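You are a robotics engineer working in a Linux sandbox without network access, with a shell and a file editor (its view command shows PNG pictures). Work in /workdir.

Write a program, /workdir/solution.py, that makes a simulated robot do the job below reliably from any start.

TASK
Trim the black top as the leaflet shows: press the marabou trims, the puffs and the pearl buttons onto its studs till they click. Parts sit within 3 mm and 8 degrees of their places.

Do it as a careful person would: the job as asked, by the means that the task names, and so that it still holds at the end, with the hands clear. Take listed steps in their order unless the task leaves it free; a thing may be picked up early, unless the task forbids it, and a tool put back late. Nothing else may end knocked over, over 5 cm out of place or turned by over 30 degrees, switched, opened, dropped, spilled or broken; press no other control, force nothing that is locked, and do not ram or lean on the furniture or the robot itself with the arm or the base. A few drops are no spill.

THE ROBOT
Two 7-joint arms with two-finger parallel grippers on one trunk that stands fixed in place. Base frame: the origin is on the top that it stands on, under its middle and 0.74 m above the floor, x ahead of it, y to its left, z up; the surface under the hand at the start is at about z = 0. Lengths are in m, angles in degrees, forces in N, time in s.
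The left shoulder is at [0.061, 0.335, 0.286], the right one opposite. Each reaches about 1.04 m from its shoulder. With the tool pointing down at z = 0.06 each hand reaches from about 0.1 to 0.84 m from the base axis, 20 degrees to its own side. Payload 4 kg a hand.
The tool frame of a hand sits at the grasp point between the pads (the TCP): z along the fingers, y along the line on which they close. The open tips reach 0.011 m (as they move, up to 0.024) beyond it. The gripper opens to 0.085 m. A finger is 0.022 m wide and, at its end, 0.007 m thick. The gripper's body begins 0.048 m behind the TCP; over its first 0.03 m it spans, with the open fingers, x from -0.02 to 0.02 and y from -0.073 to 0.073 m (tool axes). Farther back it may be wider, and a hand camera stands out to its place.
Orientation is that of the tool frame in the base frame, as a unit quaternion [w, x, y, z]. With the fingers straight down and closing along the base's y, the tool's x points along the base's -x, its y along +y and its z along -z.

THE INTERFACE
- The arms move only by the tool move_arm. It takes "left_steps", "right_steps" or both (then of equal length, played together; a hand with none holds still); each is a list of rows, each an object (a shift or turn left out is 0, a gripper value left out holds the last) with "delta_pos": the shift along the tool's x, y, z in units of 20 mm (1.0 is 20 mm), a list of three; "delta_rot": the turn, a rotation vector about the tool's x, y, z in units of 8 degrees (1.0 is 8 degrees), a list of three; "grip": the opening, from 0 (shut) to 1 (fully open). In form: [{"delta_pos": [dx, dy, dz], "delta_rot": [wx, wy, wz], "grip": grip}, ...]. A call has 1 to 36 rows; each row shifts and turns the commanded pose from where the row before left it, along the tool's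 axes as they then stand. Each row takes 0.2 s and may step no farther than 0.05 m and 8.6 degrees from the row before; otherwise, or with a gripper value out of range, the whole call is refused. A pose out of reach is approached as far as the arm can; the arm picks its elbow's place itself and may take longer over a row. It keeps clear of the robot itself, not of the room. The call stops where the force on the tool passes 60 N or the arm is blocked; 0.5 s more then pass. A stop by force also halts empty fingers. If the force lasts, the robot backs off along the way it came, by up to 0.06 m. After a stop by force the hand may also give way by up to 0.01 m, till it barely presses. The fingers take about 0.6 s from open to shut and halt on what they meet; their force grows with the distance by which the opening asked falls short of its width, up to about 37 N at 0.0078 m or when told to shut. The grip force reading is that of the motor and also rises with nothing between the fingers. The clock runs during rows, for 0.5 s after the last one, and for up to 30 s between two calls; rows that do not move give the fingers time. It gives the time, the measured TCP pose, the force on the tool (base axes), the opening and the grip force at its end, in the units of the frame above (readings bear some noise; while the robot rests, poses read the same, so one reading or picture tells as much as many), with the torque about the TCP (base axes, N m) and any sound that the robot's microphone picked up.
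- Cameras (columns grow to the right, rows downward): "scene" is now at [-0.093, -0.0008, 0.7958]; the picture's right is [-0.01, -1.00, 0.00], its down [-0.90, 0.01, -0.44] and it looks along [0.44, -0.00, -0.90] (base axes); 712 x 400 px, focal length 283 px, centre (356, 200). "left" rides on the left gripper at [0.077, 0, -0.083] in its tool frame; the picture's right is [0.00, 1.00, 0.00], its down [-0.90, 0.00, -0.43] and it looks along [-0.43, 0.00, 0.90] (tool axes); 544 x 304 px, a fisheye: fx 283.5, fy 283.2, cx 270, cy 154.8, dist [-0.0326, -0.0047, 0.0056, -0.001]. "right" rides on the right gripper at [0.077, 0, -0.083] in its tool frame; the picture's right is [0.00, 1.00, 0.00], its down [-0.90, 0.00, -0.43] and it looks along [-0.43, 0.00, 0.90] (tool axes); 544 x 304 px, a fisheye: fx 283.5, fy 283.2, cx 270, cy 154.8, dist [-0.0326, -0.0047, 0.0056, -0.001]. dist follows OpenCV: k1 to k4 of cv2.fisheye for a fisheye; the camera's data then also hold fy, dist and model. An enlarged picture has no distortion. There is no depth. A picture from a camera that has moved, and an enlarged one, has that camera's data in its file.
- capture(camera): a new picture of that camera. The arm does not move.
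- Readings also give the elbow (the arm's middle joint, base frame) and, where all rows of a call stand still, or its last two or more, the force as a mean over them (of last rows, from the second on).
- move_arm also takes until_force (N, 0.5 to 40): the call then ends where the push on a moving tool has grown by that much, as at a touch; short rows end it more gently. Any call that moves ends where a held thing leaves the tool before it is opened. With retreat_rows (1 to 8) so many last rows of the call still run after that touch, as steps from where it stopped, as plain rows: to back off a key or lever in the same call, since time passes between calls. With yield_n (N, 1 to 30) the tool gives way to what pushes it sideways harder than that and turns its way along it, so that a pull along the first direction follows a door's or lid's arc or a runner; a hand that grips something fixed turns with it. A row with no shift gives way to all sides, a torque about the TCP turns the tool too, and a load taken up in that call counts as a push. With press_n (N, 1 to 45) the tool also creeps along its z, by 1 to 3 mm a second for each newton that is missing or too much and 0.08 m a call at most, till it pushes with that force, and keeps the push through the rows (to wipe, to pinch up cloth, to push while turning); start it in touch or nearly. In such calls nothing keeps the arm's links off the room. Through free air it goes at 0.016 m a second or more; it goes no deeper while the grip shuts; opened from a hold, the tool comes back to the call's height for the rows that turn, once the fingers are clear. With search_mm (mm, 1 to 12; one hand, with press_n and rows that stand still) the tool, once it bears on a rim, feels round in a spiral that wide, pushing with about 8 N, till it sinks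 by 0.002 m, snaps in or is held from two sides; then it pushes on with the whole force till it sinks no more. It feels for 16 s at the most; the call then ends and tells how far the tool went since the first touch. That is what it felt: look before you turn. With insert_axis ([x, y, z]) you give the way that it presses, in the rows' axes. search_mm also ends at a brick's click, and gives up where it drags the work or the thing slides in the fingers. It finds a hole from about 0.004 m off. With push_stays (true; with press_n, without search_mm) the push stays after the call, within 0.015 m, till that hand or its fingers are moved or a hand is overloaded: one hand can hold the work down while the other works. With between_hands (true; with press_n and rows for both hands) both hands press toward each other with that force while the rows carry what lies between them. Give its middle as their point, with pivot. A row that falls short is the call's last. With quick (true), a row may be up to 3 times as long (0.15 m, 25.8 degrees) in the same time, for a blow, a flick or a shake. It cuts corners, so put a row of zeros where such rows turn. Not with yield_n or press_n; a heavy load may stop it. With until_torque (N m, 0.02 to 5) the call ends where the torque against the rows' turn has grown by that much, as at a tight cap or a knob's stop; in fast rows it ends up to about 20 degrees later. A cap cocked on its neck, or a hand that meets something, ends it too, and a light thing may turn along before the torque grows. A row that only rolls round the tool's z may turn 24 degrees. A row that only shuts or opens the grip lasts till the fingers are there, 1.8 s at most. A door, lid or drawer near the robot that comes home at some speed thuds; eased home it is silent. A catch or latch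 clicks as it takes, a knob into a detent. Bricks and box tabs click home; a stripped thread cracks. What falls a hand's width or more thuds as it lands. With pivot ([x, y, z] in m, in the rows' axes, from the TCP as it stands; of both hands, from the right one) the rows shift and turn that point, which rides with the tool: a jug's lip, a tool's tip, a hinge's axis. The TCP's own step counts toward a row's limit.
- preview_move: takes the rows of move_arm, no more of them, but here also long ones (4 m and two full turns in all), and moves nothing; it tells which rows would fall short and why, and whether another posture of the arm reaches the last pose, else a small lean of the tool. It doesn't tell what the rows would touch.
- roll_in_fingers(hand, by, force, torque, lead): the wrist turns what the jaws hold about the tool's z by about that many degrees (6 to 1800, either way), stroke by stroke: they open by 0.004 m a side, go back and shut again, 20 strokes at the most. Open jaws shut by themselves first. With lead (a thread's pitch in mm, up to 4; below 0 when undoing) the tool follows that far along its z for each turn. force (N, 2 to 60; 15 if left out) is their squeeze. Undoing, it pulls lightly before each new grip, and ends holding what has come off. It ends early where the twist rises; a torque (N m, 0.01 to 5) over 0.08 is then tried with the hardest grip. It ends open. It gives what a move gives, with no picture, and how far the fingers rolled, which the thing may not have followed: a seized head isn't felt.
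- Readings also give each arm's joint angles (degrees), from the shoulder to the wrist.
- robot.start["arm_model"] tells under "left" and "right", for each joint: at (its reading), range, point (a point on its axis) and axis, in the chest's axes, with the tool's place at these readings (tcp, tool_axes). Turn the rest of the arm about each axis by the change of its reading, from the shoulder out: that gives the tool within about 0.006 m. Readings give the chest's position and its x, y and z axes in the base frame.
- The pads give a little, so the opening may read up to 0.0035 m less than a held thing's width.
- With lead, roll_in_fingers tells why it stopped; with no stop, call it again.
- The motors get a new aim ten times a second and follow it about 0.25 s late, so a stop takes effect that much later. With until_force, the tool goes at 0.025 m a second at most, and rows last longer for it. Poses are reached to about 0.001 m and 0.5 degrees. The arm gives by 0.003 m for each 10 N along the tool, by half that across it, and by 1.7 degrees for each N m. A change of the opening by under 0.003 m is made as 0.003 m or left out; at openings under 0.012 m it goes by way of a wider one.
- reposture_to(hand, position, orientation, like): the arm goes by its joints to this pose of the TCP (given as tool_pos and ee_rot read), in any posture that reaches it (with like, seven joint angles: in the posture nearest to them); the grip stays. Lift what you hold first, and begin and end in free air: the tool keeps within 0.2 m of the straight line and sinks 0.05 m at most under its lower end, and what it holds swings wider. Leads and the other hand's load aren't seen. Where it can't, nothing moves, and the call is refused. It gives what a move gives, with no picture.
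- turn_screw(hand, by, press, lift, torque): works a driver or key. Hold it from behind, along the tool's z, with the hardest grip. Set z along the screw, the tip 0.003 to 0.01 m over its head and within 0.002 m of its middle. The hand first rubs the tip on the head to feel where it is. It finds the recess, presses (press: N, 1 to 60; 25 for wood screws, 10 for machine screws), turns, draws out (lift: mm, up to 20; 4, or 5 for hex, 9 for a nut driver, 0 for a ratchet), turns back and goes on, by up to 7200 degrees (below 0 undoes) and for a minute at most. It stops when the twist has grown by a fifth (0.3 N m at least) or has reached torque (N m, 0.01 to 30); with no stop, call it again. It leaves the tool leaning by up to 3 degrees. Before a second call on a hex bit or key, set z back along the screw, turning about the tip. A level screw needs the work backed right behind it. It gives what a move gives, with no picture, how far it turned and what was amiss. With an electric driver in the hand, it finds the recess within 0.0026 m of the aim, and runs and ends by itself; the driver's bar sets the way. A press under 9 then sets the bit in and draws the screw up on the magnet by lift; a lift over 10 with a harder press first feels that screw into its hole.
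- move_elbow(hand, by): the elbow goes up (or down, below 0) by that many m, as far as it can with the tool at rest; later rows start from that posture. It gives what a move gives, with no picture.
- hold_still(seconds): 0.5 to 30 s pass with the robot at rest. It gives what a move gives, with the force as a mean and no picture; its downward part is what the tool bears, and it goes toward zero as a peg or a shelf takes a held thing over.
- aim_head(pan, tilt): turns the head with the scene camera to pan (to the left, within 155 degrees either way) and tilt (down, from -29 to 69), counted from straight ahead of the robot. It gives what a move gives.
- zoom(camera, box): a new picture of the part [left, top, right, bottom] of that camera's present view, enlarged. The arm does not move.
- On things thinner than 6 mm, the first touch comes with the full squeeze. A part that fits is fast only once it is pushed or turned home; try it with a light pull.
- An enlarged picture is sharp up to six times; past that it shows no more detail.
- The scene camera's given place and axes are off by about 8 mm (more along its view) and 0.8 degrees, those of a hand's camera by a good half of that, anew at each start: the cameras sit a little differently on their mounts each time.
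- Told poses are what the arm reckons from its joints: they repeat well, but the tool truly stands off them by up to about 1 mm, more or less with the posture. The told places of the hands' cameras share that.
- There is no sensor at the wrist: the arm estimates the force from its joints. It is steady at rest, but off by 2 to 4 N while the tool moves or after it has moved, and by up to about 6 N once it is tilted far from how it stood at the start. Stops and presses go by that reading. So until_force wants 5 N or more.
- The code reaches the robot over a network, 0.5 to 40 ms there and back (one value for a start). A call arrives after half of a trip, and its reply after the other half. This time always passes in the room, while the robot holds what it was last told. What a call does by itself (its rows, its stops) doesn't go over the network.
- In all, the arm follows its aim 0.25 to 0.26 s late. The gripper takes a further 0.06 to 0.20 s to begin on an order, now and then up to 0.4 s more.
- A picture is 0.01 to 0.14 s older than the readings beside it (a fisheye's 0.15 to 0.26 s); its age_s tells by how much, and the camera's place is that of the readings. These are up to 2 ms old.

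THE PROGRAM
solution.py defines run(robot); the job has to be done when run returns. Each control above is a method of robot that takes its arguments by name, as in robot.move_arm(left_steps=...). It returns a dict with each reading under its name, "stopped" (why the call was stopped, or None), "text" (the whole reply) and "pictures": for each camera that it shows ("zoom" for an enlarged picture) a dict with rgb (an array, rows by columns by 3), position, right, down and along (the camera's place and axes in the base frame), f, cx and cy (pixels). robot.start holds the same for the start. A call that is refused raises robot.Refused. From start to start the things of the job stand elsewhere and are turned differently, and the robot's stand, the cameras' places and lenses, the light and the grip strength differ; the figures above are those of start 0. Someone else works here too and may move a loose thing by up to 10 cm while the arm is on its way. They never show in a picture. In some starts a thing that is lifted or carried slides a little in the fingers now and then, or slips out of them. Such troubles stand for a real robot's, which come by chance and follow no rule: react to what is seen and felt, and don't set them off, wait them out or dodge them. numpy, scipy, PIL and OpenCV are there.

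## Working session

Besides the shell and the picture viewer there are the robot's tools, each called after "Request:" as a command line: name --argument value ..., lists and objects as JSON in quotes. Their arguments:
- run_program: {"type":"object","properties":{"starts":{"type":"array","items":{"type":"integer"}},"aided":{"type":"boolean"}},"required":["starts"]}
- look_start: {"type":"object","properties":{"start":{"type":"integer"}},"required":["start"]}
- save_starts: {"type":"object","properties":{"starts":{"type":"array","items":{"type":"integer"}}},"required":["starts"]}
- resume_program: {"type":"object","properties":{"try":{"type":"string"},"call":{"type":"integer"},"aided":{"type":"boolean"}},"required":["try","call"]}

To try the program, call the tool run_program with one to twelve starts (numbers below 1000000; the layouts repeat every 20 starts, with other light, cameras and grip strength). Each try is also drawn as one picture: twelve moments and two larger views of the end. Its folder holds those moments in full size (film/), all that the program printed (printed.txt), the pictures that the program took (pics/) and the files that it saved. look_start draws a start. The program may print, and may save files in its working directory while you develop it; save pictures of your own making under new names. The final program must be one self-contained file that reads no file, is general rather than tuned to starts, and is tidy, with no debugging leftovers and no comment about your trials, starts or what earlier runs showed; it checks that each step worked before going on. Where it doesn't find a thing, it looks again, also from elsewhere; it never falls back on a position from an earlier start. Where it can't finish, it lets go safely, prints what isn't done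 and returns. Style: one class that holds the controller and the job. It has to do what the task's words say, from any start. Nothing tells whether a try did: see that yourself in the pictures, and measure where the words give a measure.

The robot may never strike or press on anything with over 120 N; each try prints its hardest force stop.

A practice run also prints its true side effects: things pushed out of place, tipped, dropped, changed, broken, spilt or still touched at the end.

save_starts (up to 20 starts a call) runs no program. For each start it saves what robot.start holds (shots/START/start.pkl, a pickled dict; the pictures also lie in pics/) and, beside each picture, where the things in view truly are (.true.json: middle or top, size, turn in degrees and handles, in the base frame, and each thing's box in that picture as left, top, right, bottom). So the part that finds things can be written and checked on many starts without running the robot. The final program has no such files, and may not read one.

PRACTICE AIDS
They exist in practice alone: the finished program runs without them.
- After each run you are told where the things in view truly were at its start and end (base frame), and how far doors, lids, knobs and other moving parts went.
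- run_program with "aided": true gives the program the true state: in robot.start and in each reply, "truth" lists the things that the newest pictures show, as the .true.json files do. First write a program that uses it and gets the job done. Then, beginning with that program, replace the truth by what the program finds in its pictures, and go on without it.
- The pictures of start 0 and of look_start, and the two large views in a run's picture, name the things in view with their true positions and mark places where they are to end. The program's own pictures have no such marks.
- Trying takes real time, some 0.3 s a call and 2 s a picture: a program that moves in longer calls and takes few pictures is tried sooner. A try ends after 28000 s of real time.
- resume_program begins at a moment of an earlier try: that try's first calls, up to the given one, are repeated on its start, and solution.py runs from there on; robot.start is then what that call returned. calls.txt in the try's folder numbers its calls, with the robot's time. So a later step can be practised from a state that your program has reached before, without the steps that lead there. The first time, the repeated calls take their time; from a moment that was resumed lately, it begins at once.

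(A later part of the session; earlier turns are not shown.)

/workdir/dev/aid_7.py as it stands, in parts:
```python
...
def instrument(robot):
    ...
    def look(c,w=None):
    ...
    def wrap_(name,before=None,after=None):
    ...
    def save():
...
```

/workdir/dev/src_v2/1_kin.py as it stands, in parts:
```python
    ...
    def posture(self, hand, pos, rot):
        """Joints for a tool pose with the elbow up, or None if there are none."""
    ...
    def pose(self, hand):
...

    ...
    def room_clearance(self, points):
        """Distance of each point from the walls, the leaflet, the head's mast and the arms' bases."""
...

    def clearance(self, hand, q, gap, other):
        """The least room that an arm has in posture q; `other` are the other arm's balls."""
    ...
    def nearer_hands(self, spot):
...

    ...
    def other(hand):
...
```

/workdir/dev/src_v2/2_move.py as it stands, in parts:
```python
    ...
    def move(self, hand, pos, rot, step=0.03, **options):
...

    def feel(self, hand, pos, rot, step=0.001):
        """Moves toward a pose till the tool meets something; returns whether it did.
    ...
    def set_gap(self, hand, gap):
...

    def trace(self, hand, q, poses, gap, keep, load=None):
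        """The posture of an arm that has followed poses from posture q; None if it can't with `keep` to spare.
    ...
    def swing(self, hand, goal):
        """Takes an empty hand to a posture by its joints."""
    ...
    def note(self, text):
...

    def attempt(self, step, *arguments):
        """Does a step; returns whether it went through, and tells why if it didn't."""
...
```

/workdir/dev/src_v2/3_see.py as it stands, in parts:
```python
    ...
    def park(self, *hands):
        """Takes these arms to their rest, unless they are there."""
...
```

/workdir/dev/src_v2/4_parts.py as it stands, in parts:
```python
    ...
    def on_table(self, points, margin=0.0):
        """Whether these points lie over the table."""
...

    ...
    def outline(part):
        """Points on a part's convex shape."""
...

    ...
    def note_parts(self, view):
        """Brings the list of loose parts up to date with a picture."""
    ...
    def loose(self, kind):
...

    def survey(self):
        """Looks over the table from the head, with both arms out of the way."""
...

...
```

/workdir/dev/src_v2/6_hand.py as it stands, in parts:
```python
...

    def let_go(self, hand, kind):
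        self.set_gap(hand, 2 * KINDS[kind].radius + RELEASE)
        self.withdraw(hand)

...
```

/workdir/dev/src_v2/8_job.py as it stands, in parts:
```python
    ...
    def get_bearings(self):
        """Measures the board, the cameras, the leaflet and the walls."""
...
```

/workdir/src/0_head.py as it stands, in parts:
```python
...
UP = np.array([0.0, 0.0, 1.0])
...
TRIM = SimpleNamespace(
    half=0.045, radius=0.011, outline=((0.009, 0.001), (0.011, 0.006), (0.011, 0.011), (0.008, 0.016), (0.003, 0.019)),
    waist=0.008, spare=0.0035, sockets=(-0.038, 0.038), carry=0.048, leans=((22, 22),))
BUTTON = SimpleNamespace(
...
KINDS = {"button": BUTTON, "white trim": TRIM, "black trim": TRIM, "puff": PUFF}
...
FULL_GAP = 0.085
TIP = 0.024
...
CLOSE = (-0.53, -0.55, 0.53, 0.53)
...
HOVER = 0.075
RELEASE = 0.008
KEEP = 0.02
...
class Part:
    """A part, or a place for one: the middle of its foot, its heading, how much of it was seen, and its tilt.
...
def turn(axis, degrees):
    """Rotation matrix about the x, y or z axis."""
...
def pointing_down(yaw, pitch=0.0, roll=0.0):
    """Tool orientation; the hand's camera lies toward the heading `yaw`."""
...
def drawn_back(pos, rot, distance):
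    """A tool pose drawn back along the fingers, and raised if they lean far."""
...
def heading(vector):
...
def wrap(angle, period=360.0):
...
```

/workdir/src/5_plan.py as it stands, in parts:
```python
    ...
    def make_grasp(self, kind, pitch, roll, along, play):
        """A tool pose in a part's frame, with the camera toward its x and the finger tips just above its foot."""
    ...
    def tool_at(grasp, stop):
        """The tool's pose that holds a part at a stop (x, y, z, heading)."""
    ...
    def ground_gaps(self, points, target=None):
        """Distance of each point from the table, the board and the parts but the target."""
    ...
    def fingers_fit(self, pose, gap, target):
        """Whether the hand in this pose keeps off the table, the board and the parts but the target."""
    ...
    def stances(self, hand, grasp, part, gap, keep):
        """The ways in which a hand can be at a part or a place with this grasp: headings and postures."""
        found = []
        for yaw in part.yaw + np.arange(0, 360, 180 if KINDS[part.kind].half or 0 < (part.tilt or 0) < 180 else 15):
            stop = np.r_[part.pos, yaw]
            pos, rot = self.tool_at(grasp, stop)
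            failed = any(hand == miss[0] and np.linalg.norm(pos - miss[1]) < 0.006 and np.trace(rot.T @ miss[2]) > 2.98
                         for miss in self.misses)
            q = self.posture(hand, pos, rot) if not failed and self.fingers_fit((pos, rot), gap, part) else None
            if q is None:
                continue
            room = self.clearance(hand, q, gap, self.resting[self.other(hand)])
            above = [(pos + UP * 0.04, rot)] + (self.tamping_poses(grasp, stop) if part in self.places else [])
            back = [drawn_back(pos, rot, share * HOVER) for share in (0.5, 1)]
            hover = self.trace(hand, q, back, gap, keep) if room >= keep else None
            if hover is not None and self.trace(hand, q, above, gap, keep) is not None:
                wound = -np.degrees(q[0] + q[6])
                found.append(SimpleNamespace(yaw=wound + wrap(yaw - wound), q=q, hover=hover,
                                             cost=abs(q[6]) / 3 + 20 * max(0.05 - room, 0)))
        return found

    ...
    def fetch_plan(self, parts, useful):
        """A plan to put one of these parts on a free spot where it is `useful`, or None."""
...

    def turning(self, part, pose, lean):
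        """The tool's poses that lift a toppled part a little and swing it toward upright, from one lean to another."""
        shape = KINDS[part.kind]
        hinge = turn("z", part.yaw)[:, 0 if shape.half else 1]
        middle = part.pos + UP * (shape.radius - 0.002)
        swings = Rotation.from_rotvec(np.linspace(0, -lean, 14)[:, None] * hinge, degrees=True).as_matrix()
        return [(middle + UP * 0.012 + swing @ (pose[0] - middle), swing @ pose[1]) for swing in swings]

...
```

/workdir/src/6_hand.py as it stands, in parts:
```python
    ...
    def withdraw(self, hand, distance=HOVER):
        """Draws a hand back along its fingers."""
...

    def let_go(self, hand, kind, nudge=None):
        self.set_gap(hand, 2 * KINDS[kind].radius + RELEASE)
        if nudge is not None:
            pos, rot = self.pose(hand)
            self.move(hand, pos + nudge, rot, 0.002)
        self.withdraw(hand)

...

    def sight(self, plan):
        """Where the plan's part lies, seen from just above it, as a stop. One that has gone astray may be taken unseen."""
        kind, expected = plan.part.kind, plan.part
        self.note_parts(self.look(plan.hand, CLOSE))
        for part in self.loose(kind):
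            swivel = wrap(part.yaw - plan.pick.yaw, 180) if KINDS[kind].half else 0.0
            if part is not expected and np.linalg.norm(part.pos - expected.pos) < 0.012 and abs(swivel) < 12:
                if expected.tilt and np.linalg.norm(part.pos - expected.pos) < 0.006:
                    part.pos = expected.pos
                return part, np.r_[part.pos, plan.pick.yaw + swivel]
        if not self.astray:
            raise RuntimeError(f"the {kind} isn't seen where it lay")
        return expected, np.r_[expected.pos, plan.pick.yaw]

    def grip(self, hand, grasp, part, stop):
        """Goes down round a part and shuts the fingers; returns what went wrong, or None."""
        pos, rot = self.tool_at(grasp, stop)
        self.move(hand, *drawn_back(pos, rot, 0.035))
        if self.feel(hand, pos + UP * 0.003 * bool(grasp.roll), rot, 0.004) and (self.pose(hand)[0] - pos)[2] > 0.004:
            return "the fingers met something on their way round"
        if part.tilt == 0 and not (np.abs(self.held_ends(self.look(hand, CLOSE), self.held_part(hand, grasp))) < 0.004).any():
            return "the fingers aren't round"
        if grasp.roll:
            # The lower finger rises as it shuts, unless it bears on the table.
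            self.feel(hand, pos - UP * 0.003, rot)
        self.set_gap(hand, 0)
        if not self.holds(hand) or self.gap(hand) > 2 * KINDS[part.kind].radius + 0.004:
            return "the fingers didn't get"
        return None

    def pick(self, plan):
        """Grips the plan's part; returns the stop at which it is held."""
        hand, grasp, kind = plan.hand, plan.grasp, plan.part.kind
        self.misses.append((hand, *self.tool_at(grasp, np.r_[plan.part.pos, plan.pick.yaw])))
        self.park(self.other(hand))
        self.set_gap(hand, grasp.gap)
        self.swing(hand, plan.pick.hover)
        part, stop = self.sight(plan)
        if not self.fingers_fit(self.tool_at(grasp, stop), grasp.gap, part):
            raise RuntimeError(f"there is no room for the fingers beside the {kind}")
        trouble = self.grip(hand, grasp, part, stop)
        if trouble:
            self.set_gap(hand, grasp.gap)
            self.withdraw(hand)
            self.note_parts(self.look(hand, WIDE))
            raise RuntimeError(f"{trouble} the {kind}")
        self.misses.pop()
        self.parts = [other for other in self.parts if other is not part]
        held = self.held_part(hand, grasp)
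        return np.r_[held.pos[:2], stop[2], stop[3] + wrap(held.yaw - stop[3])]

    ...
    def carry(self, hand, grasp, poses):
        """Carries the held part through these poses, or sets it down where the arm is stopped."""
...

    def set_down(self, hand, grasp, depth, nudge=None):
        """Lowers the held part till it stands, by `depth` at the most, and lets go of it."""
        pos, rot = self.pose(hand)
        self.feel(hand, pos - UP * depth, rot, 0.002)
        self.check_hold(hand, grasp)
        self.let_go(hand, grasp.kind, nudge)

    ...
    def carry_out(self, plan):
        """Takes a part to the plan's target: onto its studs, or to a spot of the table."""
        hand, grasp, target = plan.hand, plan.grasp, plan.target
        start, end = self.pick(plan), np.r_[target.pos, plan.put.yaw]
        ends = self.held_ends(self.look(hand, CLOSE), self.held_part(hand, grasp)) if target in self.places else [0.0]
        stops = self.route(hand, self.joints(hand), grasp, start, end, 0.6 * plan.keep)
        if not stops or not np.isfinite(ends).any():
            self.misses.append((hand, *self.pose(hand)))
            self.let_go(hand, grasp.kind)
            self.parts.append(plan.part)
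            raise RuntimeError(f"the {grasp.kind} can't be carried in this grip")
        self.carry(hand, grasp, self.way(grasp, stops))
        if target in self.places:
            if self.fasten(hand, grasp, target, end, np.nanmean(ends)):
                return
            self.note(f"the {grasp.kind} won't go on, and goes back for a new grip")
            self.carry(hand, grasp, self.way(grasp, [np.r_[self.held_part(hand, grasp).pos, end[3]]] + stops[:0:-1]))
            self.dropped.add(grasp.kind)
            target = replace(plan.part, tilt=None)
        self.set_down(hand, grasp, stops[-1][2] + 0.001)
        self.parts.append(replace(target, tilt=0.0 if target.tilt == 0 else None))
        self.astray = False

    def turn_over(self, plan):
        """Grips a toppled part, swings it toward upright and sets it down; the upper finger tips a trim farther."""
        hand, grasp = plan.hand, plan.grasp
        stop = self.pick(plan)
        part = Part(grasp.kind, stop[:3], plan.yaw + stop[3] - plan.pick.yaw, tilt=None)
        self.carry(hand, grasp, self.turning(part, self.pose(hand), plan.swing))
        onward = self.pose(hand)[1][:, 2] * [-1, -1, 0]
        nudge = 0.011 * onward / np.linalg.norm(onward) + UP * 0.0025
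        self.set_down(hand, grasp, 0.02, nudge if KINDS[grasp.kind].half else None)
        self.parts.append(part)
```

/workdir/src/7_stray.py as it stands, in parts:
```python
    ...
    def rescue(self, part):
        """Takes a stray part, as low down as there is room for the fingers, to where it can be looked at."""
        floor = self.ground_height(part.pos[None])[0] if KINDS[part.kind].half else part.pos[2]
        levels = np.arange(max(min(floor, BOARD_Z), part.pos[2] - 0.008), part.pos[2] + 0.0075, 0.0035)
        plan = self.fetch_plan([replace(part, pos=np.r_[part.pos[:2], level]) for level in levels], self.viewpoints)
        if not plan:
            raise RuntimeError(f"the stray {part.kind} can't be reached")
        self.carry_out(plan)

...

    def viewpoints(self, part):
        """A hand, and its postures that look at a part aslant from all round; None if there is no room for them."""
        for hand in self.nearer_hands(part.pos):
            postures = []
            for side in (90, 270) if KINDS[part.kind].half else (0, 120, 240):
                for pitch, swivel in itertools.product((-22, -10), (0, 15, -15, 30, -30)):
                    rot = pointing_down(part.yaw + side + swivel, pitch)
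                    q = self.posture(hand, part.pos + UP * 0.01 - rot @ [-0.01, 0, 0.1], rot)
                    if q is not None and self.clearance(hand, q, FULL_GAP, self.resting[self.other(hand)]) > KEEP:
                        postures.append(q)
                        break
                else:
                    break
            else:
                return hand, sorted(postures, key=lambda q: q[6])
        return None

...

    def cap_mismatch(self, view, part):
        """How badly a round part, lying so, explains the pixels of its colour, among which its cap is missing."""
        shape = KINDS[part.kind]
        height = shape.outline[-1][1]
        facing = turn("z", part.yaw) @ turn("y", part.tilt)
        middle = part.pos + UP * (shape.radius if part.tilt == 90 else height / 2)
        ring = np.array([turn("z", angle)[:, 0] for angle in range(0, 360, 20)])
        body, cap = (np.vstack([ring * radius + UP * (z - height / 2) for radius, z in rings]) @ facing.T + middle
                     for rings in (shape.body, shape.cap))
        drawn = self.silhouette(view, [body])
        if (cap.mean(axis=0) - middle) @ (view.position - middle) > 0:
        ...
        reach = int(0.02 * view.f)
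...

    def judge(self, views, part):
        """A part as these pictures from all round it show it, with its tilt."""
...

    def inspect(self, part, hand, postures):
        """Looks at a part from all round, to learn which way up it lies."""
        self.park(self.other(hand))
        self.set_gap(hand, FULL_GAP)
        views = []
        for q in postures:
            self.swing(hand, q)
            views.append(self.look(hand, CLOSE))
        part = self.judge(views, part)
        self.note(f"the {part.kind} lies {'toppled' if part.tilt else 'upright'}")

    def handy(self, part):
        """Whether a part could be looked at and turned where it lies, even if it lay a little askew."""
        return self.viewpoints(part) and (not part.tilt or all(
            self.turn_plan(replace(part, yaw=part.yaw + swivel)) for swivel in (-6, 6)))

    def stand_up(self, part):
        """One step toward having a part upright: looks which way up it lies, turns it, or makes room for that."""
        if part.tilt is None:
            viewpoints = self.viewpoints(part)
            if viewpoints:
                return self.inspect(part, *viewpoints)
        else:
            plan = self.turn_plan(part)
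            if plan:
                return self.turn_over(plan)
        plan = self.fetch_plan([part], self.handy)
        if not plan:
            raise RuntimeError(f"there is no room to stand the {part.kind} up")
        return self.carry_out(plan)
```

```bash
cd /workdir; for s in 0 5 7; do echo "== $s"; grep -E "TRUE|STROKE|STOP|no turn|no fetch|turn:|!|Error" runs/023_start$s/printed.txt | sed 's/np.float64//g' | cut -c1-230; done
```

```text
== 0
[ 113.4 s] turn: #17 white trim [0.4365 0.2597 0.    ] yaw 113 tilt 120 swing 44 left [ 0. 22.]
[ 149.1 s] TRUE #18 tilt 90 yaw -66.0 moved [ 2. 10. 11.] z [0.0, 0.022]
[ 160.9 s] STROKE way 1 depth 0.0005 touch 21.8 F [-0.1, -0.9, -0.7] [((22.8), [-1.2, 2.6]), ((22.7), [1.6, 7.0]), ((20.5), [2.1, 6.1]), ((19.4), [0.4, -0.5])]
[ 163.0 s] TRUE #19 tilt 180 yaw -66.0 moved [ 0. 17. 10.] z [0.0, 0.019]
[ 174.1 s] STROKE way -1 depth 0.0005 touch 14.4 F [0.5, -1.9, 1.2] [((14.5), [-2.4, 3.2]), ((14.6), [-2.3, 3.6]), ((14.4), [-3.4, 5.3]), ((14.7), [-2.8, 5.8])]
[ 176.1 s] TRUE empty (180?)
[ 187.4 s] STROKE way -1 depth 0.0005 touch 13.8 F [0.0, -0.1, 0.6] [((12.8), [-0.7, 0.1]), ((13.8), [-0.7, 0.2]), ((13.4), [-1.2, -0.6]), ((13.3), [-0.7, -0.1])]
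[ 189.3 s] TRUE empty (180?)
[ 200.4 s] STROKE way -1 depth 0.0005 touch 14.0 F [0.8, -0.9, -0.5] [((13.1), [-0.8, -0.3]), ((14.1), [-1.7, -0.8]), ((14.0), [-0.8, 0.2]), ((13.6), [-0.4, -0.8])]
[ 202.3 s] TRUE empty (180?)
[ 213.7 s] STROKE way -1 depth 0.0005 touch 13.7 F [-0.6, 0.4, -0.6] [((12.8), [-0.9, -0.2]), ((12.8), [-1.2, -1.1]), ((13.6), [-0.3, -0.9]), ((12.6), [-0.1, 0.4])]
[ 215.6 s] TRUE empty (180?)
[ 226.9 s] STROKE way 1 depth 0.0015 touch 14.3 F [1.2, -0.4, -1.1] [((13.1), [-1.6, -1.7]), ((12.7), [-1.2, -1.3]), ((12.5), [-0.6, -0.7]), ((12.7), [-0.6, -0.2])]
[ 229.0 s] TRUE empty (180?)
[ 239.9 s] STROKE way -1 depth 0.0015 touch 13.9 F [1.1, -0.7, -0.1] [((12.7), [-0.2, -0.2]), ((11.7), [0.4, 0.4]), ((12.8), [-0.1, 0.0]), ((12.9), [-0.9, -0.4])]
[ 241.8 s] TRUE empty (180?)
[ 252.6 s] STROKE way -1 depth 0.0015 touch 14.4 F [-0.8, 0.2, 0.4] [((13.3), [-0.6, -0.5]), ((12.4), [0.1, 0.0]), ((13.6), [0.4, -0.3]), ((12.3), [0.3, 0.2])]
[ 254.5 s] TRUE empty (180?)
[ 265.4 s] STROKE way -1 depth 0.0015 touch 14.7 F [-0.1, 0.0, -0.4] [((13.0), [-0.5, -0.6]), ((12.7), [-1.0, -0.3]), ((13.8), [-0.4, 0.2]), ((12.9), [-0.8, 0.3])]
[ 267.3 s] TRUE #27 tilt 180 yaw -66.0 moved [  0. -56.  10.] z [0.0, 0.019]
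[ 278.7 s] STROKE way -1 depth 0.0015 touch 14.5 F [0.4, -0.7, 1.4] [((14.4), [-2.6, 4.5]), ((14.6), [-3.6, 7.6]), ((14.6), [-6.0, 11.4]), ((14.7), [-6.8, 13.0])]
[ 280.6 s] TRUE empty (180?)
[ 280.6 s] turn: #29 black trim [ 0.4025 -0.4742  0.    ] yaw 20 tilt 120 swing 44 right [ 0. 22.]
[ 311.4 s] TRUE empty (180?)
[ 323.4 s] STROKE way 1 depth 0.0005 touch 21.9 F [-0.6, 0.5, 0.0] [((23.4), [0.1, 4.3]), ((21.7), [0.1, 5.1]), ((18.9), [-0.5, 0.2]), ((21.4), [0.4, -0.9])]
[ 325.3 s] TRUE empty (180?)
[ 336.5 s] STROKE way -1 depth 0.0005 touch 15.2 F [-0.4, 0.1, -0.3] [((14.5), [-0.1, -0.5]), ((14.9), [-0.1, -0.2]), ((14.8), [-0.8, -0.6]), ((14.6), [0.6, -0.7])]
[ 338.4 s] TRUE empty (180?)
[ 349.5 s] STROKE way -1 depth 0.0005 touch 14.4 F [-1.5, -0.7, 2.0] [((13.4), [-0.0, -0.3]), ((13.4), [0.4, -1.1]), ((14.4), [-0.2, -0.6]), ((14.2), [0.9, -0.7])]
[ 351.4 s] TRUE empty (180?)
[ 362.4 s] STROKE way -1 depth 0.0005 touch 14.7 F [-1.2, -0.2, -0.1] [((13.8), [-0.4, -0.7]), ((14.2), [0.2, 0.2]), ((13.7), [0.2, -0.7]), ((14.7), [-0.8, -0.3])]
[ 364.3 s] TRUE empty (180?)
[ 375.4 s] STROKE way -1 depth 0.0005 touch 13.8 F [-0.4, -0.3, -0.5] [((13.2), [-0.8, -1.0]), ((13.3), [-0.4, -0.7]), ((13.1), [-0.6, -0.3]), ((12.8), [-0.1, -1.7])]
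[ 377.3 s] TRUE empty (180?)
[ 388.7 s] STROKE way 1 depth 0.0015 touch 14.5 F [-1.3, 0.6, -0.5] [((13.4), [0.1, -0.5]), ((13.3), [0.5, -0.7]), ((12.9), [-0.0, -1.4]), ((12.6), [-0.3, -1.2])]
[ 390.7 s] TRUE empty (180?)
[ 401.9 s] STROKE way -1 depth 0.0015 touch 13.4 F [-1.4, -0.4, -0.4] [((12.1), [-0.2, -0.4]), ((11.8), [0.6, 0.0]), ((12.0), [-1.1, -0.2]), ((11.8), [-1.3, -0.3])]
[ 403.8 s] TRUE empty (180?)
[ 415.3 s] STROKE way -1 depth 0.0015 touch 14.5 F [-0.9, -1.3, 0.0] [((14.3), [-0.2, -1.1]), ((12.6), [-0.1, -1.1]), ((12.8), [-1.1, -0.4]), ((12.9), [-1.2, -0.6])]
[ 417.3 s] TRUE empty (180?)
[ 428.4 s] STROKE way -1 depth 0.0015 touch 13.7 F [0.4, 0.4, 0.2] [((12.8), [0.5, -0.9]), ((12.2), [-0.7, -0.3]), ((11.8), [0.3, -1.1]), ((12.4), [0.3, -1.2])]
[ 430.5 s] TRUE empty (180?)
[ 441.6 s] STROKE way -1 depth 0.0015 touch 14.1 F [-1.2, -0.3, -0.7] [((13.0), [-0.6, -0.5]), ((11.8), [-0.1, -0.3]), ((12.6), [-0.3, -1.6]), ((12.7), [-0.9, -1.8])]
[ 443.5 s] TRUE empty (180?)
== 5
[  77.4 s] turn: #15 white trim [0.3616 0.1516 0.    ] yaw 13 tilt 120 swing 44 left [ 0. 22.]
[ 107.3 s] TRUE #16 tilt 90 yaw -168.0 moved [-3.  9. 11.] z [0.0, 0.022]
[ 118.9 s] STROKE way 1 depth 0.0005 touch 21.5 F [1.0, 0.3, 1.7] [((23.2), [-0.5, 6.8]), ((21.5), [0.3, 8.2]), ((17.7), [-0.6, 1.4]), ((21.3), [-0.6, -0.4])]
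[ 120.8 s] TRUE #17 tilt 180 yaw -168.0 moved [ 0. 19. 10.] z [0.0, 0.019]
[ 132.1 s] STROKE way -1 depth 0.0005 touch 14.4 F [0.0, -0.5, 3.1] [((14.4), [-1.4, 4.4]), ((14.3), [-2.3, 7.6]), ((14.5), [-4.1, 8.2]), ((14.2), [-4.5, 9.3])]
[ 134.1 s] TRUE #18 tilt 180 yaw -175.0 moved [  1. -35.  10.] z [0.0, 0.019]
[ 145.0 s] STROKE way -1 depth 0.0005 touch 14.3 F [0.7, 0.1, 1.3] [((14.4), [-3.1, 4.2]), ((14.3), [-2.9, 5.0]), ((15.4), [0.4, 8.1]), ((15.1), [-13.3, 15.1])]
[ 146.9 s] TRUE empty (180?)
[ 158.1 s] STROKE way -1 depth 0.0005 touch 15.2 F [0.8, 0.8, 1.5] [((14.4), [-1.2, 0.6]), ((14.7), [-1.1, 0.5]), ((14.6), [-0.2, 0.4]), ((14.9), [-13.9, 3.1])]
[ 160.0 s] TRUE #20 tilt 180 yaw 177.0 moved [ 0. -6. 10.] z [0.0, 0.019]
[ 171.7 s] STROKE way -1 depth 0.0005 touch 14.4 F [1.3, 0.6, 1.6] [((14.5), [-4.4, 5.4]), ((14.4), [-6.0, 9.2]), ((14.6), [-12.9, 11.8]), ((14.6), [-35.6, 17.8])]
[ 173.6 s] TRUE empty (180?)
[ 184.9 s] STROKE way 1 depth 0.0015 touch 15.4 F [1.0, -0.2, 1.0] [((14.2), [-2.4, 4.4]), ((15.9), [-0.2, 6.7]), ((10.9), [-0.8, -0.2]), ((14.7), [0.0, 0.6])]
[ 186.8 s] TRUE #22 tilt 135 yaw 168.0 moved [ 2.  2. 10.] z [-0.004, 0.025]
[ 198.4 s] STROKE way 1 depth 0.0015 touch 21.6 F [1.1, -0.5, 1.7] [((23.2), [-1.7, 7.7]), ((21.6), [-0.2, 13.3]), ((22.5), [-1.0, 18.1]), ((20.5), [2.4, 18.8])]
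[ 200.4 s] TRUE #23 tilt 0 yaw 168.0 moved [ 0. 29. 10.] z [0.0, 0.019]
[ 213.2 s] STROKE way 1 depth 0.0015 touch 19.1 F [1.2, 0.2, 1.3] [((19.2), [-2.6, 5.2]), ((19.2), [-5.1, 9.5]), ((19.1), [-5.6, 11.3]), ((19.3), [-7.4, 16.4])]
[ 215.2 s] TRUE #24 tilt 0 yaw 168.0 moved [-2. 42. 10.] z [0.0, 0.019]
[ 227.7 s] STROKE way -1 depth 0.0015 touch 18.5 F [0.2, -1.1, 0.7] [((18.5), [-1.7, 5.0]), ((18.8), [-3.2, 7.1]), ((18.2), [-6.9, 12.7]), ((18.6), [-7.4, 14.8])]
[ 229.7 s] TRUE #25 tilt 0 yaw 167.0 moved [ -2. -40.  10.] z [0.0, 0.019]
[ 229.7 s] turn: #26 black trim [ 0.5369 -0.5322  0.    ] yaw 149 tilt 120 swing 44 right [  0. -22.]
[ 261.3 s] TRUE #27 tilt 54 yaw 149.0 moved [ 0.  2. 12.] z [-0.002, 0.027]
[ 272.9 s] STROKE way 1 depth 0.0005 touch 22.9 F [-0.2, -0.1, 1.9] [((23.6), [-0.7, 1.2]), ((22.9), [-2.3, 4.8]), ((20.3), [-0.1, 0.5]), ((22.6), [-0.1, 0.0])]
[ 274.8 s] TRUE #28 tilt 180 yaw 149.0 moved [ 0. 25. 10.] z [0.0, 0.019]
[ 286.1 s] STROKE way -1 depth 0.0005 touch 14.8 F [-0.4, 1.0, 2.6] [((14.6), [-2.2, 4.8]), ((14.6), [-1.8, 4.2]), ((14.5), [-2.4, 5.4]), ((14.5), [-1.7, 5.7])]
[ 288.1 s] TRUE empty (180?)
[ 299.1 s] STROKE way -1 depth 0.0005 touch 14.7 F [0.9, 0.6, 0.4] [((14.6), [0.6, 0.7]), ((14.5), [1.4, 1.0]), ((13.9), [0.5, 0.8]), ((14.1), [-0.8, 0.6])]
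[ 301.1 s] TRUE #30 tilt 180 yaw 148.0 moved [  2. -55.  10.] z [0.0, 0.019]
[ 312.2 s] STROKE way -1 depth 0.0005 touch 15.0 F [0.9, 0.9, -0.5] [((14.7), [0.2, 1.1]), ((14.8), [-1.2, 3.8]), ((14.7), [-1.6, 3.0]), ((14.8), [-1.7, 3.3])]
[ 314.1 s] TRUE empty (180?)
[ 325.1 s] STROKE way -1 depth 0.0005 touch 14.2 F [-1.0, -0.5, 2.2] [((13.6), [-0.1, 1.5]), ((13.4), [1.7, 0.6]), ((13.5), [-0.5, 2.6]), ((14.0), [0.0, 0.6])]
[ 327.0 s] TRUE #32 tilt 180 yaw 162.0 moved [  4. -57.  10.] z [0.0, 0.019]
[ 338.7 s] STROKE way 1 depth 0.0015 touch 14.9 F [-0.9, 0.6, 3.8] [((14.8), [-1.8, 7.3]), ((14.8), [-3.7, 8.7]), ((14.8), [-4.4, 8.8]), ((14.6), [-5.5, 13.0])]
[ 340.7 s] TRUE empty (180?)
[ 351.8 s] STROKE way -1 depth 0.0015 touch 14.8 F [0.1, 0.5, 1.9] [((13.5), [0.0, 2.1]), ((13.5), [1.1, 1.1]), ((13.3), [1.0, 0.8]), ((12.9), [-0.9, 0.6])]
[ 353.7 s] TRUE empty (180?)
[ 365.0 s] STROKE way -1 depth 0.0015 touch 14.5 F [-0.9, 1.3, 0.3] [((13.0), [0.1, 2.2]), ((12.7), [-0.4, 0.1]), ((12.4), [-0.3, 0.5]), ((13.5), [0.4, 0.5])]
[ 367.0 s] TRUE empty (180?)
[ 378.3 s] STROKE way -1 depth 0.0015 touch 14.6 F [0.1, 0.2, 0.4] [((13.1), [-0.1, 1.5]), ((12.9), [1.6, 0.2]), ((13.1), [-0.0, 0.5]), ((13.4), [1.3, 1.9])]
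[ 380.2 s] TRUE empty (180?)
[ 391.5 s] STROKE way -1 depth 0.0015 touch 13.8 F [1.7, 1.1, 1.4] [((12.0), [1.2, 1.5]), ((12.3), [2.3, 1.6]), ((12.4), [0.8, 1.0]), ((12.8), [0.7, 0.9])]
[ 393.4 s] TRUE empty (180?)
== 7
[ 122.3 s] turn: #17 white trim [ 0.3475 -0.4395  0.    ] yaw 152 tilt 120 swing 44 right [  0. -22.]
[ 165.2 s] TRUE #18 tilt 90 yaw -30.0 moved [ 1. 10. 11.] z [0.0, 0.022]
[ 176.2 s] STROKE way 1 depth 0.0005 touch 21.8 F [1.4, -0.6, 2.3] [((23.5), [-0.1, 6.2]), ((21.2), [1.6, 7.4]), ((18.9), [0.1, 0.3]), ((21.6), [-2.0, 0.7])]
[ 178.1 s] TRUE #19 tilt 180 yaw -30.0 moved [-0. 16. 10.] z [0.0, 0.019]
[ 189.3 s] STROKE way -1 depth 0.0005 touch 14.5 F [0.0, -0.4, 2.9] [((14.7), [1.3, 1.3]), ((14.3), [-0.5, 2.5]), ((14.3), [-1.5, 3.6]), ((14.5), [-1.0, 4.2])]
[ 191.2 s] TRUE #20 tilt 180 yaw -30.0 moved [ -1. -27.  10.] z [0.0, 0.019]
[ 202.5 s] STROKE way -1 depth 0.0005 touch 15.6 F [1.2, -0.3, -0.8] [((14.8), [-1.2, -1.1]), ((14.7), [-1.2, -0.6]), ((15.4), [-0.8, -0.6]), ((15.1), [0.0, 0.2])]
[ 204.4 s] TRUE empty (180?)
[ 215.5 s] STROKE way -1 depth 0.0005 touch 14.8 F [0.7, 0.3, -0.7] [((14.9), [-1.3, -0.5]), ((14.6), [-1.2, 2.0]), ((14.7), [-1.9, 3.0]), ((14.6), [-1.9, 6.6])]
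[ 217.4 s] TRUE empty (180?)
[ 228.7 s] STROKE way -1 depth 0.0005 touch 13.3 F [0.5, -1.1, 0.2] [((13.1), [0.1, 0.3]), ((13.3), [1.2, -0.9]), ((12.4), [0.2, 0.9]), ((12.2), [-0.5, 0.1])]
[ 230.6 s] TRUE #23 tilt 180 yaw -31.0 moved [  0. -56.  10.] z [0.0, 0.019]
[ 242.1 s] STROKE way 1 depth 0.0015 touch 14.7 F [0.8, 0.3, 2.1] [((14.6), [-1.9, 4.7]), ((14.8), [-4.3, 10.1]), ((14.5), [-6.8, 13.3]), ((14.6), [-5.8, 14.4])]
[ 244.0 s] TRUE #24 tilt 180 yaw -31.0 moved [ 2. 42. 10.] z [0.0, 0.019]
[ 255.4 s] STROKE way -1 depth 0.0015 touch 14.5 F [1.6, -0.1, 1.4] [((14.4), [-1.5, 5.8]), ((14.6), [-3.5, 8.2]), ((14.5), [-7.3, 12.1]), ((14.4), [-8.6, 17.1])]
[ 257.5 s] TRUE #25 tilt 180 yaw -30.0 moved [  1. -42.  10.] z [0.0, 0.019]
[ 268.9 s] STROKE way -1 depth 0.0015 touch 14.6 F [0.5, -1.4, 3.2] [((14.4), [-2.9, 8.7]), ((14.8), [-4.7, 9.1]), ((14.7), [-7.0, 13.7]), ((14.7), [-6.9, 15.8])]
[ 270.8 s] TRUE #26 tilt 180 yaw -30.0 moved [  1. -41.  10.] z [0.0, 0.019]
[ 283.1 s] STROKE way -1 depth 0.0015 touch 14.5 F [0.8, -0.1, 2.3] [((14.4), [-2.4, 3.9]), ((14.6), [-3.5, 10.4]), ((14.5), [-4.6, 11.5]), ((14.7), [-6.1, 12.7])]
[ 285.0 s] TRUE empty (180?)
[ 296.1 s] STROKE way -1 depth 0.0015 touch 13.8 F [0.3, -0.2, 0.7] [((12.1), [-0.7, -0.4]), ((12.9), [-0.1, -1.7]), ((12.0), [0.5, 1.3]), ((12.2), [0.5, 1.5])]
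[ 298.0 s] TRUE empty (180?)
[ 330.3 s] turn: #31 black trim [ 0.3875 -0.4795  0.    ] yaw 96 tilt 120 swing 44 right [ 0. 22.]
[ 366.5 s] TRUE empty (180?)
[ 380.7 s] STROKE way 1 depth 0.0005 touch 21.7 F [2.3, -0.4, 0.6] [((23.3), [0.3, 5.9]), ((21.2), [-0.2, 3.3]), ((18.8), [-1.3, 0.2]), ((22.0), [-0.3, -1.3])]
[ 382.6 s] TRUE empty (180?)
[ 393.5 s] STROKE way -1 depth 0.0005 touch 14.6 F [0.3, -1.6, 1.5] [((13.8), [0.4, 0.2]), ((13.7), [0.3, 0.6]), ((14.8), [0.4, 1.2]), ((14.0), [-0.5, -0.5])]
[ 395.4 s] TRUE empty (180?)
[ 406.7 s] STROKE way -1 depth 0.0005 touch 14.3 F [2.8, 1.2, 1.8] [((12.6), [1.0, 0.3]), ((13.7), [2.4, -0.8]), ((14.0), [1.9, -0.6]), ((13.9), [0.5, 1.0])]
[ 408.6 s] TRUE empty (180?)
[ 419.8 s] STROKE way -1 depth 0.0005 touch 14.2 F [2.6, -0.1, 4.2] [((12.5), [0.3, 0.6]), ((13.6), [1.2, -0.7]), ((13.6), [2.1, -0.6]), ((13.8), [0.7, 0.2])]
[ 421.7 s] TRUE empty (180?)
[ 433.0 s] STROKE way -1 depth 0.0005 touch 14.3 F [0.4, 0.7, 2.7] [((12.7), [1.4, -1.2]), ((14.4), [-0.0, 0.9]), ((13.7), [0.3, -1.1]), ((13.5), [-0.2, -0.9])]
[ 434.9 s] TRUE empty (180?)
[ 446.0 s] STROKE way 1 depth 0.0015 touch 14.1 F [-0.3, 1.8, -1.2] [((13.1), [-1.2, 0.4]), ((12.3), [-0.8, -0.5]), ((13.0), [-2.1, 0.1]), ((12.3), [0.1, 1.3])]
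[ 447.9 s] TRUE empty (180?)
[ 458.9 s] STROKE way -1 depth 0.0015 touch 13.5 F [1.7, -0.7, 1.1] [((11.7), [1.5, -0.5]), ((12.7), [0.6, 0.4]), ((11.8), [-1.0, -0.8]), ((12.1), [0.3, 0.0])]
[ 460.8 s] TRUE empty (180?)
[ 471.9 s] STROKE way -1 depth 0.0015 touch 14.0 F [-0.2, 0.2, -0.9] [((12.8), [-0.4, -0.6]), ((12.1), [-0.2, -0.6]), ((12.6), [-0.7, 1.0]), ((12.6), [2.7, 1.1])]
[ 473.8 s] TRUE empty (180?)
[ 484.8 s] STROKE way -1 depth 0.0015 touch 13.7 F [0.6, -0.1, -2.0] [((12.7), [0.9, -0.6]), ((11.4), [2.8, 0.2]), ((12.7), [0.8, -0.8]), ((12.4), [1.9, -1.6])]
[ 486.7 s] TRUE empty (180?)
[ 497.5 s] STROKE way -1 depth 0.0015 touch 13.5 F [0.7, -0.1, -0.5] [((12.6), [-0.2, -0.8]), ((12.7), [-0.7, 0.0]), ((11.7), [0.9, 0.6]), ((11.4), [1.8, 0.3])]
[ 499.4 s] TRUE empty (180?)
```

```bash
cd /workdir
cp src/5_plan.py dev/old_5_plan.py; python3 - <<'E'
def sub(f,a,b,n=1):
    s=open(f).read(); assert s.count(a)>=1,(f,a); open(f,'w').write(s.replace(a,b) if n==0 else s.replace(a,b,n))
def cut(f,a,b,new=''):
    s=open(f).read(); i=s.index(a); j=s.index(b,i) if b else len(s); open(f,'w').write(s[:i]+new+s[j:])
f='src/6_hand.py'
sub(f,'''    def let_go(self, hand, kind, nudge=None):
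        self.set_gap(hand, 2 * KINDS[kind].radius + RELEASE)
        if nudge is not None:
            pos, rot = self.pose(hand)
            self.move(hand, pos + nudge, rot, 0.002)
''','''    def let_go(self, hand, kind):
        self.set_gap(hand, 2 * KINDS[kind].radius + RELEASE)
''')
sub(f,'depth, nudge=None):','depth):'); sub(f,'grasp.kind, nudge)','grasp.kind)')
cut(f,'\n    def turn_over',None)
cut(f,'    def sight(self','    def grip','''    def sight(self, hand, expected, reach=0.012):
        """A part as the hand above it sees it. One that has gone astray may be taken unseen."""
        self.note_parts(self.look(hand, CLOSE))
        for part in self.loose(expected.kind):
            swivel = wrap(part.yaw - expected.yaw, 180) if KINDS[part.kind].half else 0.0
            if part is not expected and np.linalg.norm(part.pos - expected.pos) < reach and abs(swivel) < 1000 * reach:
                part.yaw = expected.yaw + swivel
                return part
        if not self.astray:
            raise RuntimeError(f"the {expected.kind} isn't seen where it lay")
        return expected

''')
sub(f,'''        part, stop = self.sight(plan)
''','''        part = self.sight(hand, plan.part)
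        if plan.part.tilt and np.linalg.norm(part.pos - plan.part.pos) < 0.006:
            part.pos = plan.part.pos
        stop = np.r_[part.pos, plan.pick.yaw + part.yaw - plan.part.yaw]
''')
cut('src/5_plan.py','\n    def turning',None)
sub('src/5_plan.py',"180 if KINDS[part.kind].half or 0 < (part.tilt or 0) < 180 else 15","180 if KINDS[part.kind].half or part.tilt == 90 else 15")
sub('src/0_head.py',', carry=0.048, leans=((22, 22),))',', carry=0.048)')
f='src/7_stray.py'
sub(f,"self.viewpoints)\n        if not plan:\n            raise RuntimeError(f\"the stray","self.handy)\n        if not plan:\n            raise RuntimeError(f\"the stray")
cut(f,'    def viewpoints','    def cap_mismatch','''    def lane(self, part):
        """A hand, its posture above a trim, and the way in which there is room to roll the trim; or None."""
        for hand, side, camera in itertools.product(self.nearer_hands(part.pos), (90, 270), (0, 180)):
            way, rot = turn("z", part.yaw + side)[:, 0], pointing_down(part.yaw + side + camera)
            swept = np.vstack([self.outline(part)[::3] * [1, 1, 0] + UP * 0.01 + way * step for step in (0.015, 0.035, 0.055)])
            if min(self.ground_gaps(swept, part).min(), self.room_clearance(swept).min()) < 0.008:
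                continue
            poses = [(part.pos + way * ahead + UP * height, rot) for ahead, height in (
                (0, 0.12), (-0.006, 0.08), (-0.006, 0.036), (0.035, 0.036), (0.075, 0.036), (0.075, 0.08), (0.06, 0.12))]
            q = self.posture(hand, *poses[0])
            if q is not None and self.on_table(swept, 0.04).all() and self.trace(hand, q, poses, 0.0, KEEP) is not None:
                return hand, q, side
        return None

    def touch_top(self, hand, spot, rot):
        """Brings the shut finger tips down on a trim over a spot of the table; returns the height of its top."""
        self.move(hand, spot + UP * (TIP + 0.03), rot)
        if not self.feel(hand, spot + UP * (TIP + 0.009), rot):
            self.withdraw(hand)
            raise RuntimeError("the trim isn't felt where it was seen")
        return self.pose(hand)[0][2] - TIP

    def roll_up(self, part, hand, q, side):
        """Rolls a trim under the finger tips, like a pencil, till its height shows that it stands on its sockets.

        On its back it is lower than upright, and on its side higher. From its back it is tipped by its far edge.
        """
        self.park(self.other(hand))
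        self.set_gap(hand, 0)
        self.swing(hand, q)
        camera = heading(self.pose(hand)[1][:, 0]) - part.yaw
        for _ in range(4):
            part = self.sight(hand, part, 0.03)
            way, rot = turn("z", part.yaw + side)[:, 0], pointing_down(part.yaw + camera)
            excess = self.touch_top(hand, part.pos - 0.006 * way, rot) - TRIM.outline[-1][1]
            if -0.002 < excess < 0.0013:
                part.tilt = 0
                return self.withdraw(hand)
            if excess < 0:
                self.move(hand, self.pose(hand)[0] + UP * 0.012, rot)
                self.touch_top(hand, part.pos + 0.015 * way, rot)
            length = 0.014 if excess < 0 else 0.04
            self.move(hand, self.pose(hand)[0] - UP * 0.0012, rot)
            self.move(hand, self.pose(hand)[0] + way * length - UP * 0.0012, rot, 0.002)
            part.pos = part.pos + way * length / 2
            self.move(hand, self.pose(hand)[0] + UP * 0.02, rot)
            self.move(hand, part.pos + UP * 0.12, rot)
        raise RuntimeError(f"the {part.kind} won't roll upright")

    def viewpoints(self, part):
        """A hand, and its postures that look at a part aslant from all round; None if there is no room for them."""
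        for hand in self.nearer_hands(part.pos):
            postures = []
            for side in (0, 120, 240):
                for pitch, swivel in itertools.product((-22, -10), (0, 15, -15, 30, -30)):
                    rot = pointing_down(side + swivel, pitch)
                    q = self.posture(hand, part.pos + UP * 0.01 - rot @ [-0.01, 0, 0.1], rot)
                    if q is not None and self.clearance(hand, q, FULL_GAP, self.resting[self.other(hand)]) > KEEP:
                        postures.append(q)
                        break
                else:
                    break
            else:
                return hand, sorted(postures, key=lambda q: q[6])
        return None

''')
cut(f,'    def judge',None,'''    def inspect(self, part, hand, postures):
        """Looks at a round part from all round, to learn where and which way up it lies."""
        self.park(self.other(hand))
        self.set_gap(hand, FULL_GAP)
        views, sightings = [], []
        for q in postures:
            self.swing(hand, q)
            views.append(self.look(hand, CLOSE))
            self.note_parts(views[-1])
            sightings += [other for other in self.loose(part.kind) if other not in sightings + [part]
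                          and np.linalg.norm(other.pos - part.pos) < 0.035][:1]
        if len(sightings) < 2 or np.ptp([other.pos for other in sightings], axis=0).max() > 0.012:
            raise RuntimeError(f"the {part.kind} isn't seen where it lay")
        part = Part(part.kind, np.mean([other.pos for other in sightings], axis=0))
        lies = [replace(part, yaw=yaw, tilt=tilt) for yaw, tilt in [(0, 0), (0, 180)] + [(yaw, 90) for yaw in range(0, 360, 10)]]
        part = min(lies, key=lambda lie: sum(self.cap_mismatch(view, lie) for view in views))
        self.parts = [other for other in self.parts if other not in sightings] + [part]
        self.note(f"the {part.kind} lies {'toppled' if part.tilt else 'upright'}")

    def turning(self, part, pose, swing):
        """The tool's poses that lift a toppled round part a little and swing it toward upright."""
        middle = part.pos + UP * (KINDS[part.kind].radius - 0.002)
        rotvecs = np.linspace(0, -swing, 14)[:, None] * turn("z", part.yaw)[:, 1]
        return [(middle + UP * 0.012 + swung @ (pose[0] - middle), swung @ pose[1])
                for swung in Rotation.from_rotvec(rotvecs, degrees=True).as_matrix()]

    def turn_plan(self, part):
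        """A plan to grip a toppled round part with a leaning hand that ends leaning the other way, or None."""
        for (lean, counter), hand, sign in itertools.product(KINDS[part.kind].leans, self.nearer_hands(part.pos), (1, -1)):
            grasp = self.make_grasp(part.kind, sign * lean, 0, 0, 0.014)
            for pick in sorted(self.stances(hand, grasp, part, grasp.gap, KEEP), key=lambda stance: stance.cost):
                for yaw in (pick.yaw, pick.yaw + 180) if part.tilt == 180 else (part.yaw,):
                    start = self.tool_at(grasp, np.r_[part.pos, pick.yaw])
                    poses = self.turning(replace(part, yaw=yaw), start, lean + counter)
                    pos, rot = poses[-1]
                    if (-rot[2, 2] > np.cos(np.radians(counter + 2))
                            and self.fingers_fit((pos - UP * 0.002, rot), grasp.gap, part)
                            and self.trace(hand, pick.q, poses + [drawn_back(pos, rot, HOVER)], grasp.gap, KEEP) is not None):
                        return SimpleNamespace(hand=hand, grasp=grasp, part=part, pick=pick, yaw=yaw, swing=lean + counter)
        return None

    def turn_over(self, plan):
        """Grips a toppled round part, swings it toward upright and sets it down again."""
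        hand, grasp = plan.hand, plan.grasp
        part = Part(grasp.kind, self.pick(plan)[:3], plan.yaw, tilt=None)
        self.carry(hand, grasp, self.turning(part, self.pose(hand), plan.swing))
        self.set_down(hand, grasp, 0.02)
        self.parts.append(part)

    def handy(self, part):
        """Whether a part could be stood up where it lies, even if it lay a little askew."""
        askew = [replace(part, yaw=part.yaw + swivel) for swivel in (-6, 6)]
        if KINDS[part.kind].half:
            return all(map(self.lane, askew))
        return self.viewpoints(part) and (not part.tilt or all(map(self.turn_plan, askew)))

    def stand_up(self, part):
        """One step toward having a part upright: rolls, inspects or turns it, or makes room for that."""
        if KINDS[part.kind].half:
            lane = self.lane(part)
            if lane:
                return self.roll_up(part, *lane)
        elif part.tilt is None:
            viewpoints = self.viewpoints(part)
            if viewpoints:
                return self.inspect(part, *viewpoints)
        else:
            plan = self.turn_plan(part)
            if plan:
                return self.turn_over(plan)
        plan = self.fetch_plan([part], self.handy)
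        if not plan:
            raise RuntimeError(f"there is no room to stand the {part.kind} up")
        return self.carry_out(plan)
''')
E
cat > dev/aid_10.py <<'E'
# roll_up experiment: topple by an offset stroke, then let the program stand it up
def run(robot):
    t=instrument(robot)
    t.wrap_('touch_top',None,lambda r,h,s,R: t.note(f"TOP {r*1000:.1f}"))
    t.wrap_('sight',None,lambda r,h,e,*a: t.note(f"SIGHT #{len(t.log)-1} {r.pos} yaw {r.yaw:.0f} moved {((r.pos-e.pos)*1000).round()} true "+str([(x['centre'],x['yaw'],x['tilt']) for x in t.last['truth'] or [] if np.linalg.norm(np.array(x['centre'])-r.pos)<.03])))
    try:
        t.get_bearings(); t.survey(); t.before=t.overview
        for kind in ('white trim','black trim'):
            for k in range(3):
                try: cycle(t,kind,k)
                except (RuntimeError,robot.Refused) as e:
                    print('STOP',e)
                    t.astray=False; t.survey()
    except Exception: print(traceback.format_exc())
    t.save()
def turning(self, part, pose, lean):
    hinge = turn("z", part.yaw)[:, 0]
    middle = part.pos + UP * 0.009
    swings = Rotation.from_rotvec(np.linspace(0, -lean, 14)[:, None] * hinge, degrees=True).as_matrix()
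    return [(middle + UP * 0.012 + swing @ (pose[0] - middle), swing @ pose[1]) for swing in swings]
def turn_plan(self, part):
    for hand, sign, flip in itertools.product(self.nearer_hands(part.pos), (1, -1), (0,180)):
        grasp = self.make_grasp(part.kind, 0, sign * 22, 0, 0.008)
        for pick in sorted(self.stances(hand, grasp, part, grasp.gap, KEEP), key=lambda stance: stance.cost):
            poses = turning(self, replace(part,yaw=part.yaw+flip), self.tool_at(grasp, np.r_[part.pos, pick.yaw]), 44)
            pos, rot = poses[-1]
            if (-rot[2, 2] > np.cos(np.radians(24)) and self.fingers_fit((pos - UP * 0.002, rot), grasp.gap, part)
                    and self.trace(hand, pick.q, poses + [drawn_back(pos, rot, HOVER)], grasp.gap, KEEP) is not None):
                return SimpleNamespace(hand=hand, grasp=grasp, part=part, pick=pick, yaw=part.yaw+flip)
def cycle(t,kind,k):
    good=lambda p: t.handy(p) and turn_plan(t,p)
    def ok(p):
        o=t.parts; t.parts=[x for x in o if x is not p]; r=good(p); t.parts=o; return r
    c=[p for p in t.loose(kind) if ok(p)]
    if not c:
        P=t.fetch_plan(t.loose(kind),good)
        if not P: print('no fetch',kind); return
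        t.carry_out(P); c=[t.parts[-1]]
    part=c[k%len(c)]; t.dropped.add(kind); part.tilt=None
    P=turn_plan(t,part); stop=t.pick(P); part=Part(kind,stop[:3],P.yaw+stop[3]-P.pick.yaw,tilt=None)
    t.carry(P.hand,P.grasp,turning(t,part,t.pose(P.hand),44)); t.set_down(P.hand,P.grasp,0.02); t.parts.append(part)
    print('TOPPLED')
    for n in range(6):
        t.attempt(t.stand_up,part)
        c=[p for p in t.loose(kind) if p.tilt is None]
        if not c: print('DONE'); break
        part=c[0]
E
sed -i 's/^    wrap_(.turn_over.*$/    wrap_("turn_over",lambda P: t.note(f"turn: #{len(log)} {P.part.kind} {P.part.pos} yaw {P.part.yaw:.0f} tilt {P.part.tilt} swing {P.swing} {P.hand} {ang(P.grasp)}"))/' dev/aid_7.py
sh dev/build.sh dev/aid_10.py
```

```text
(no output)
```

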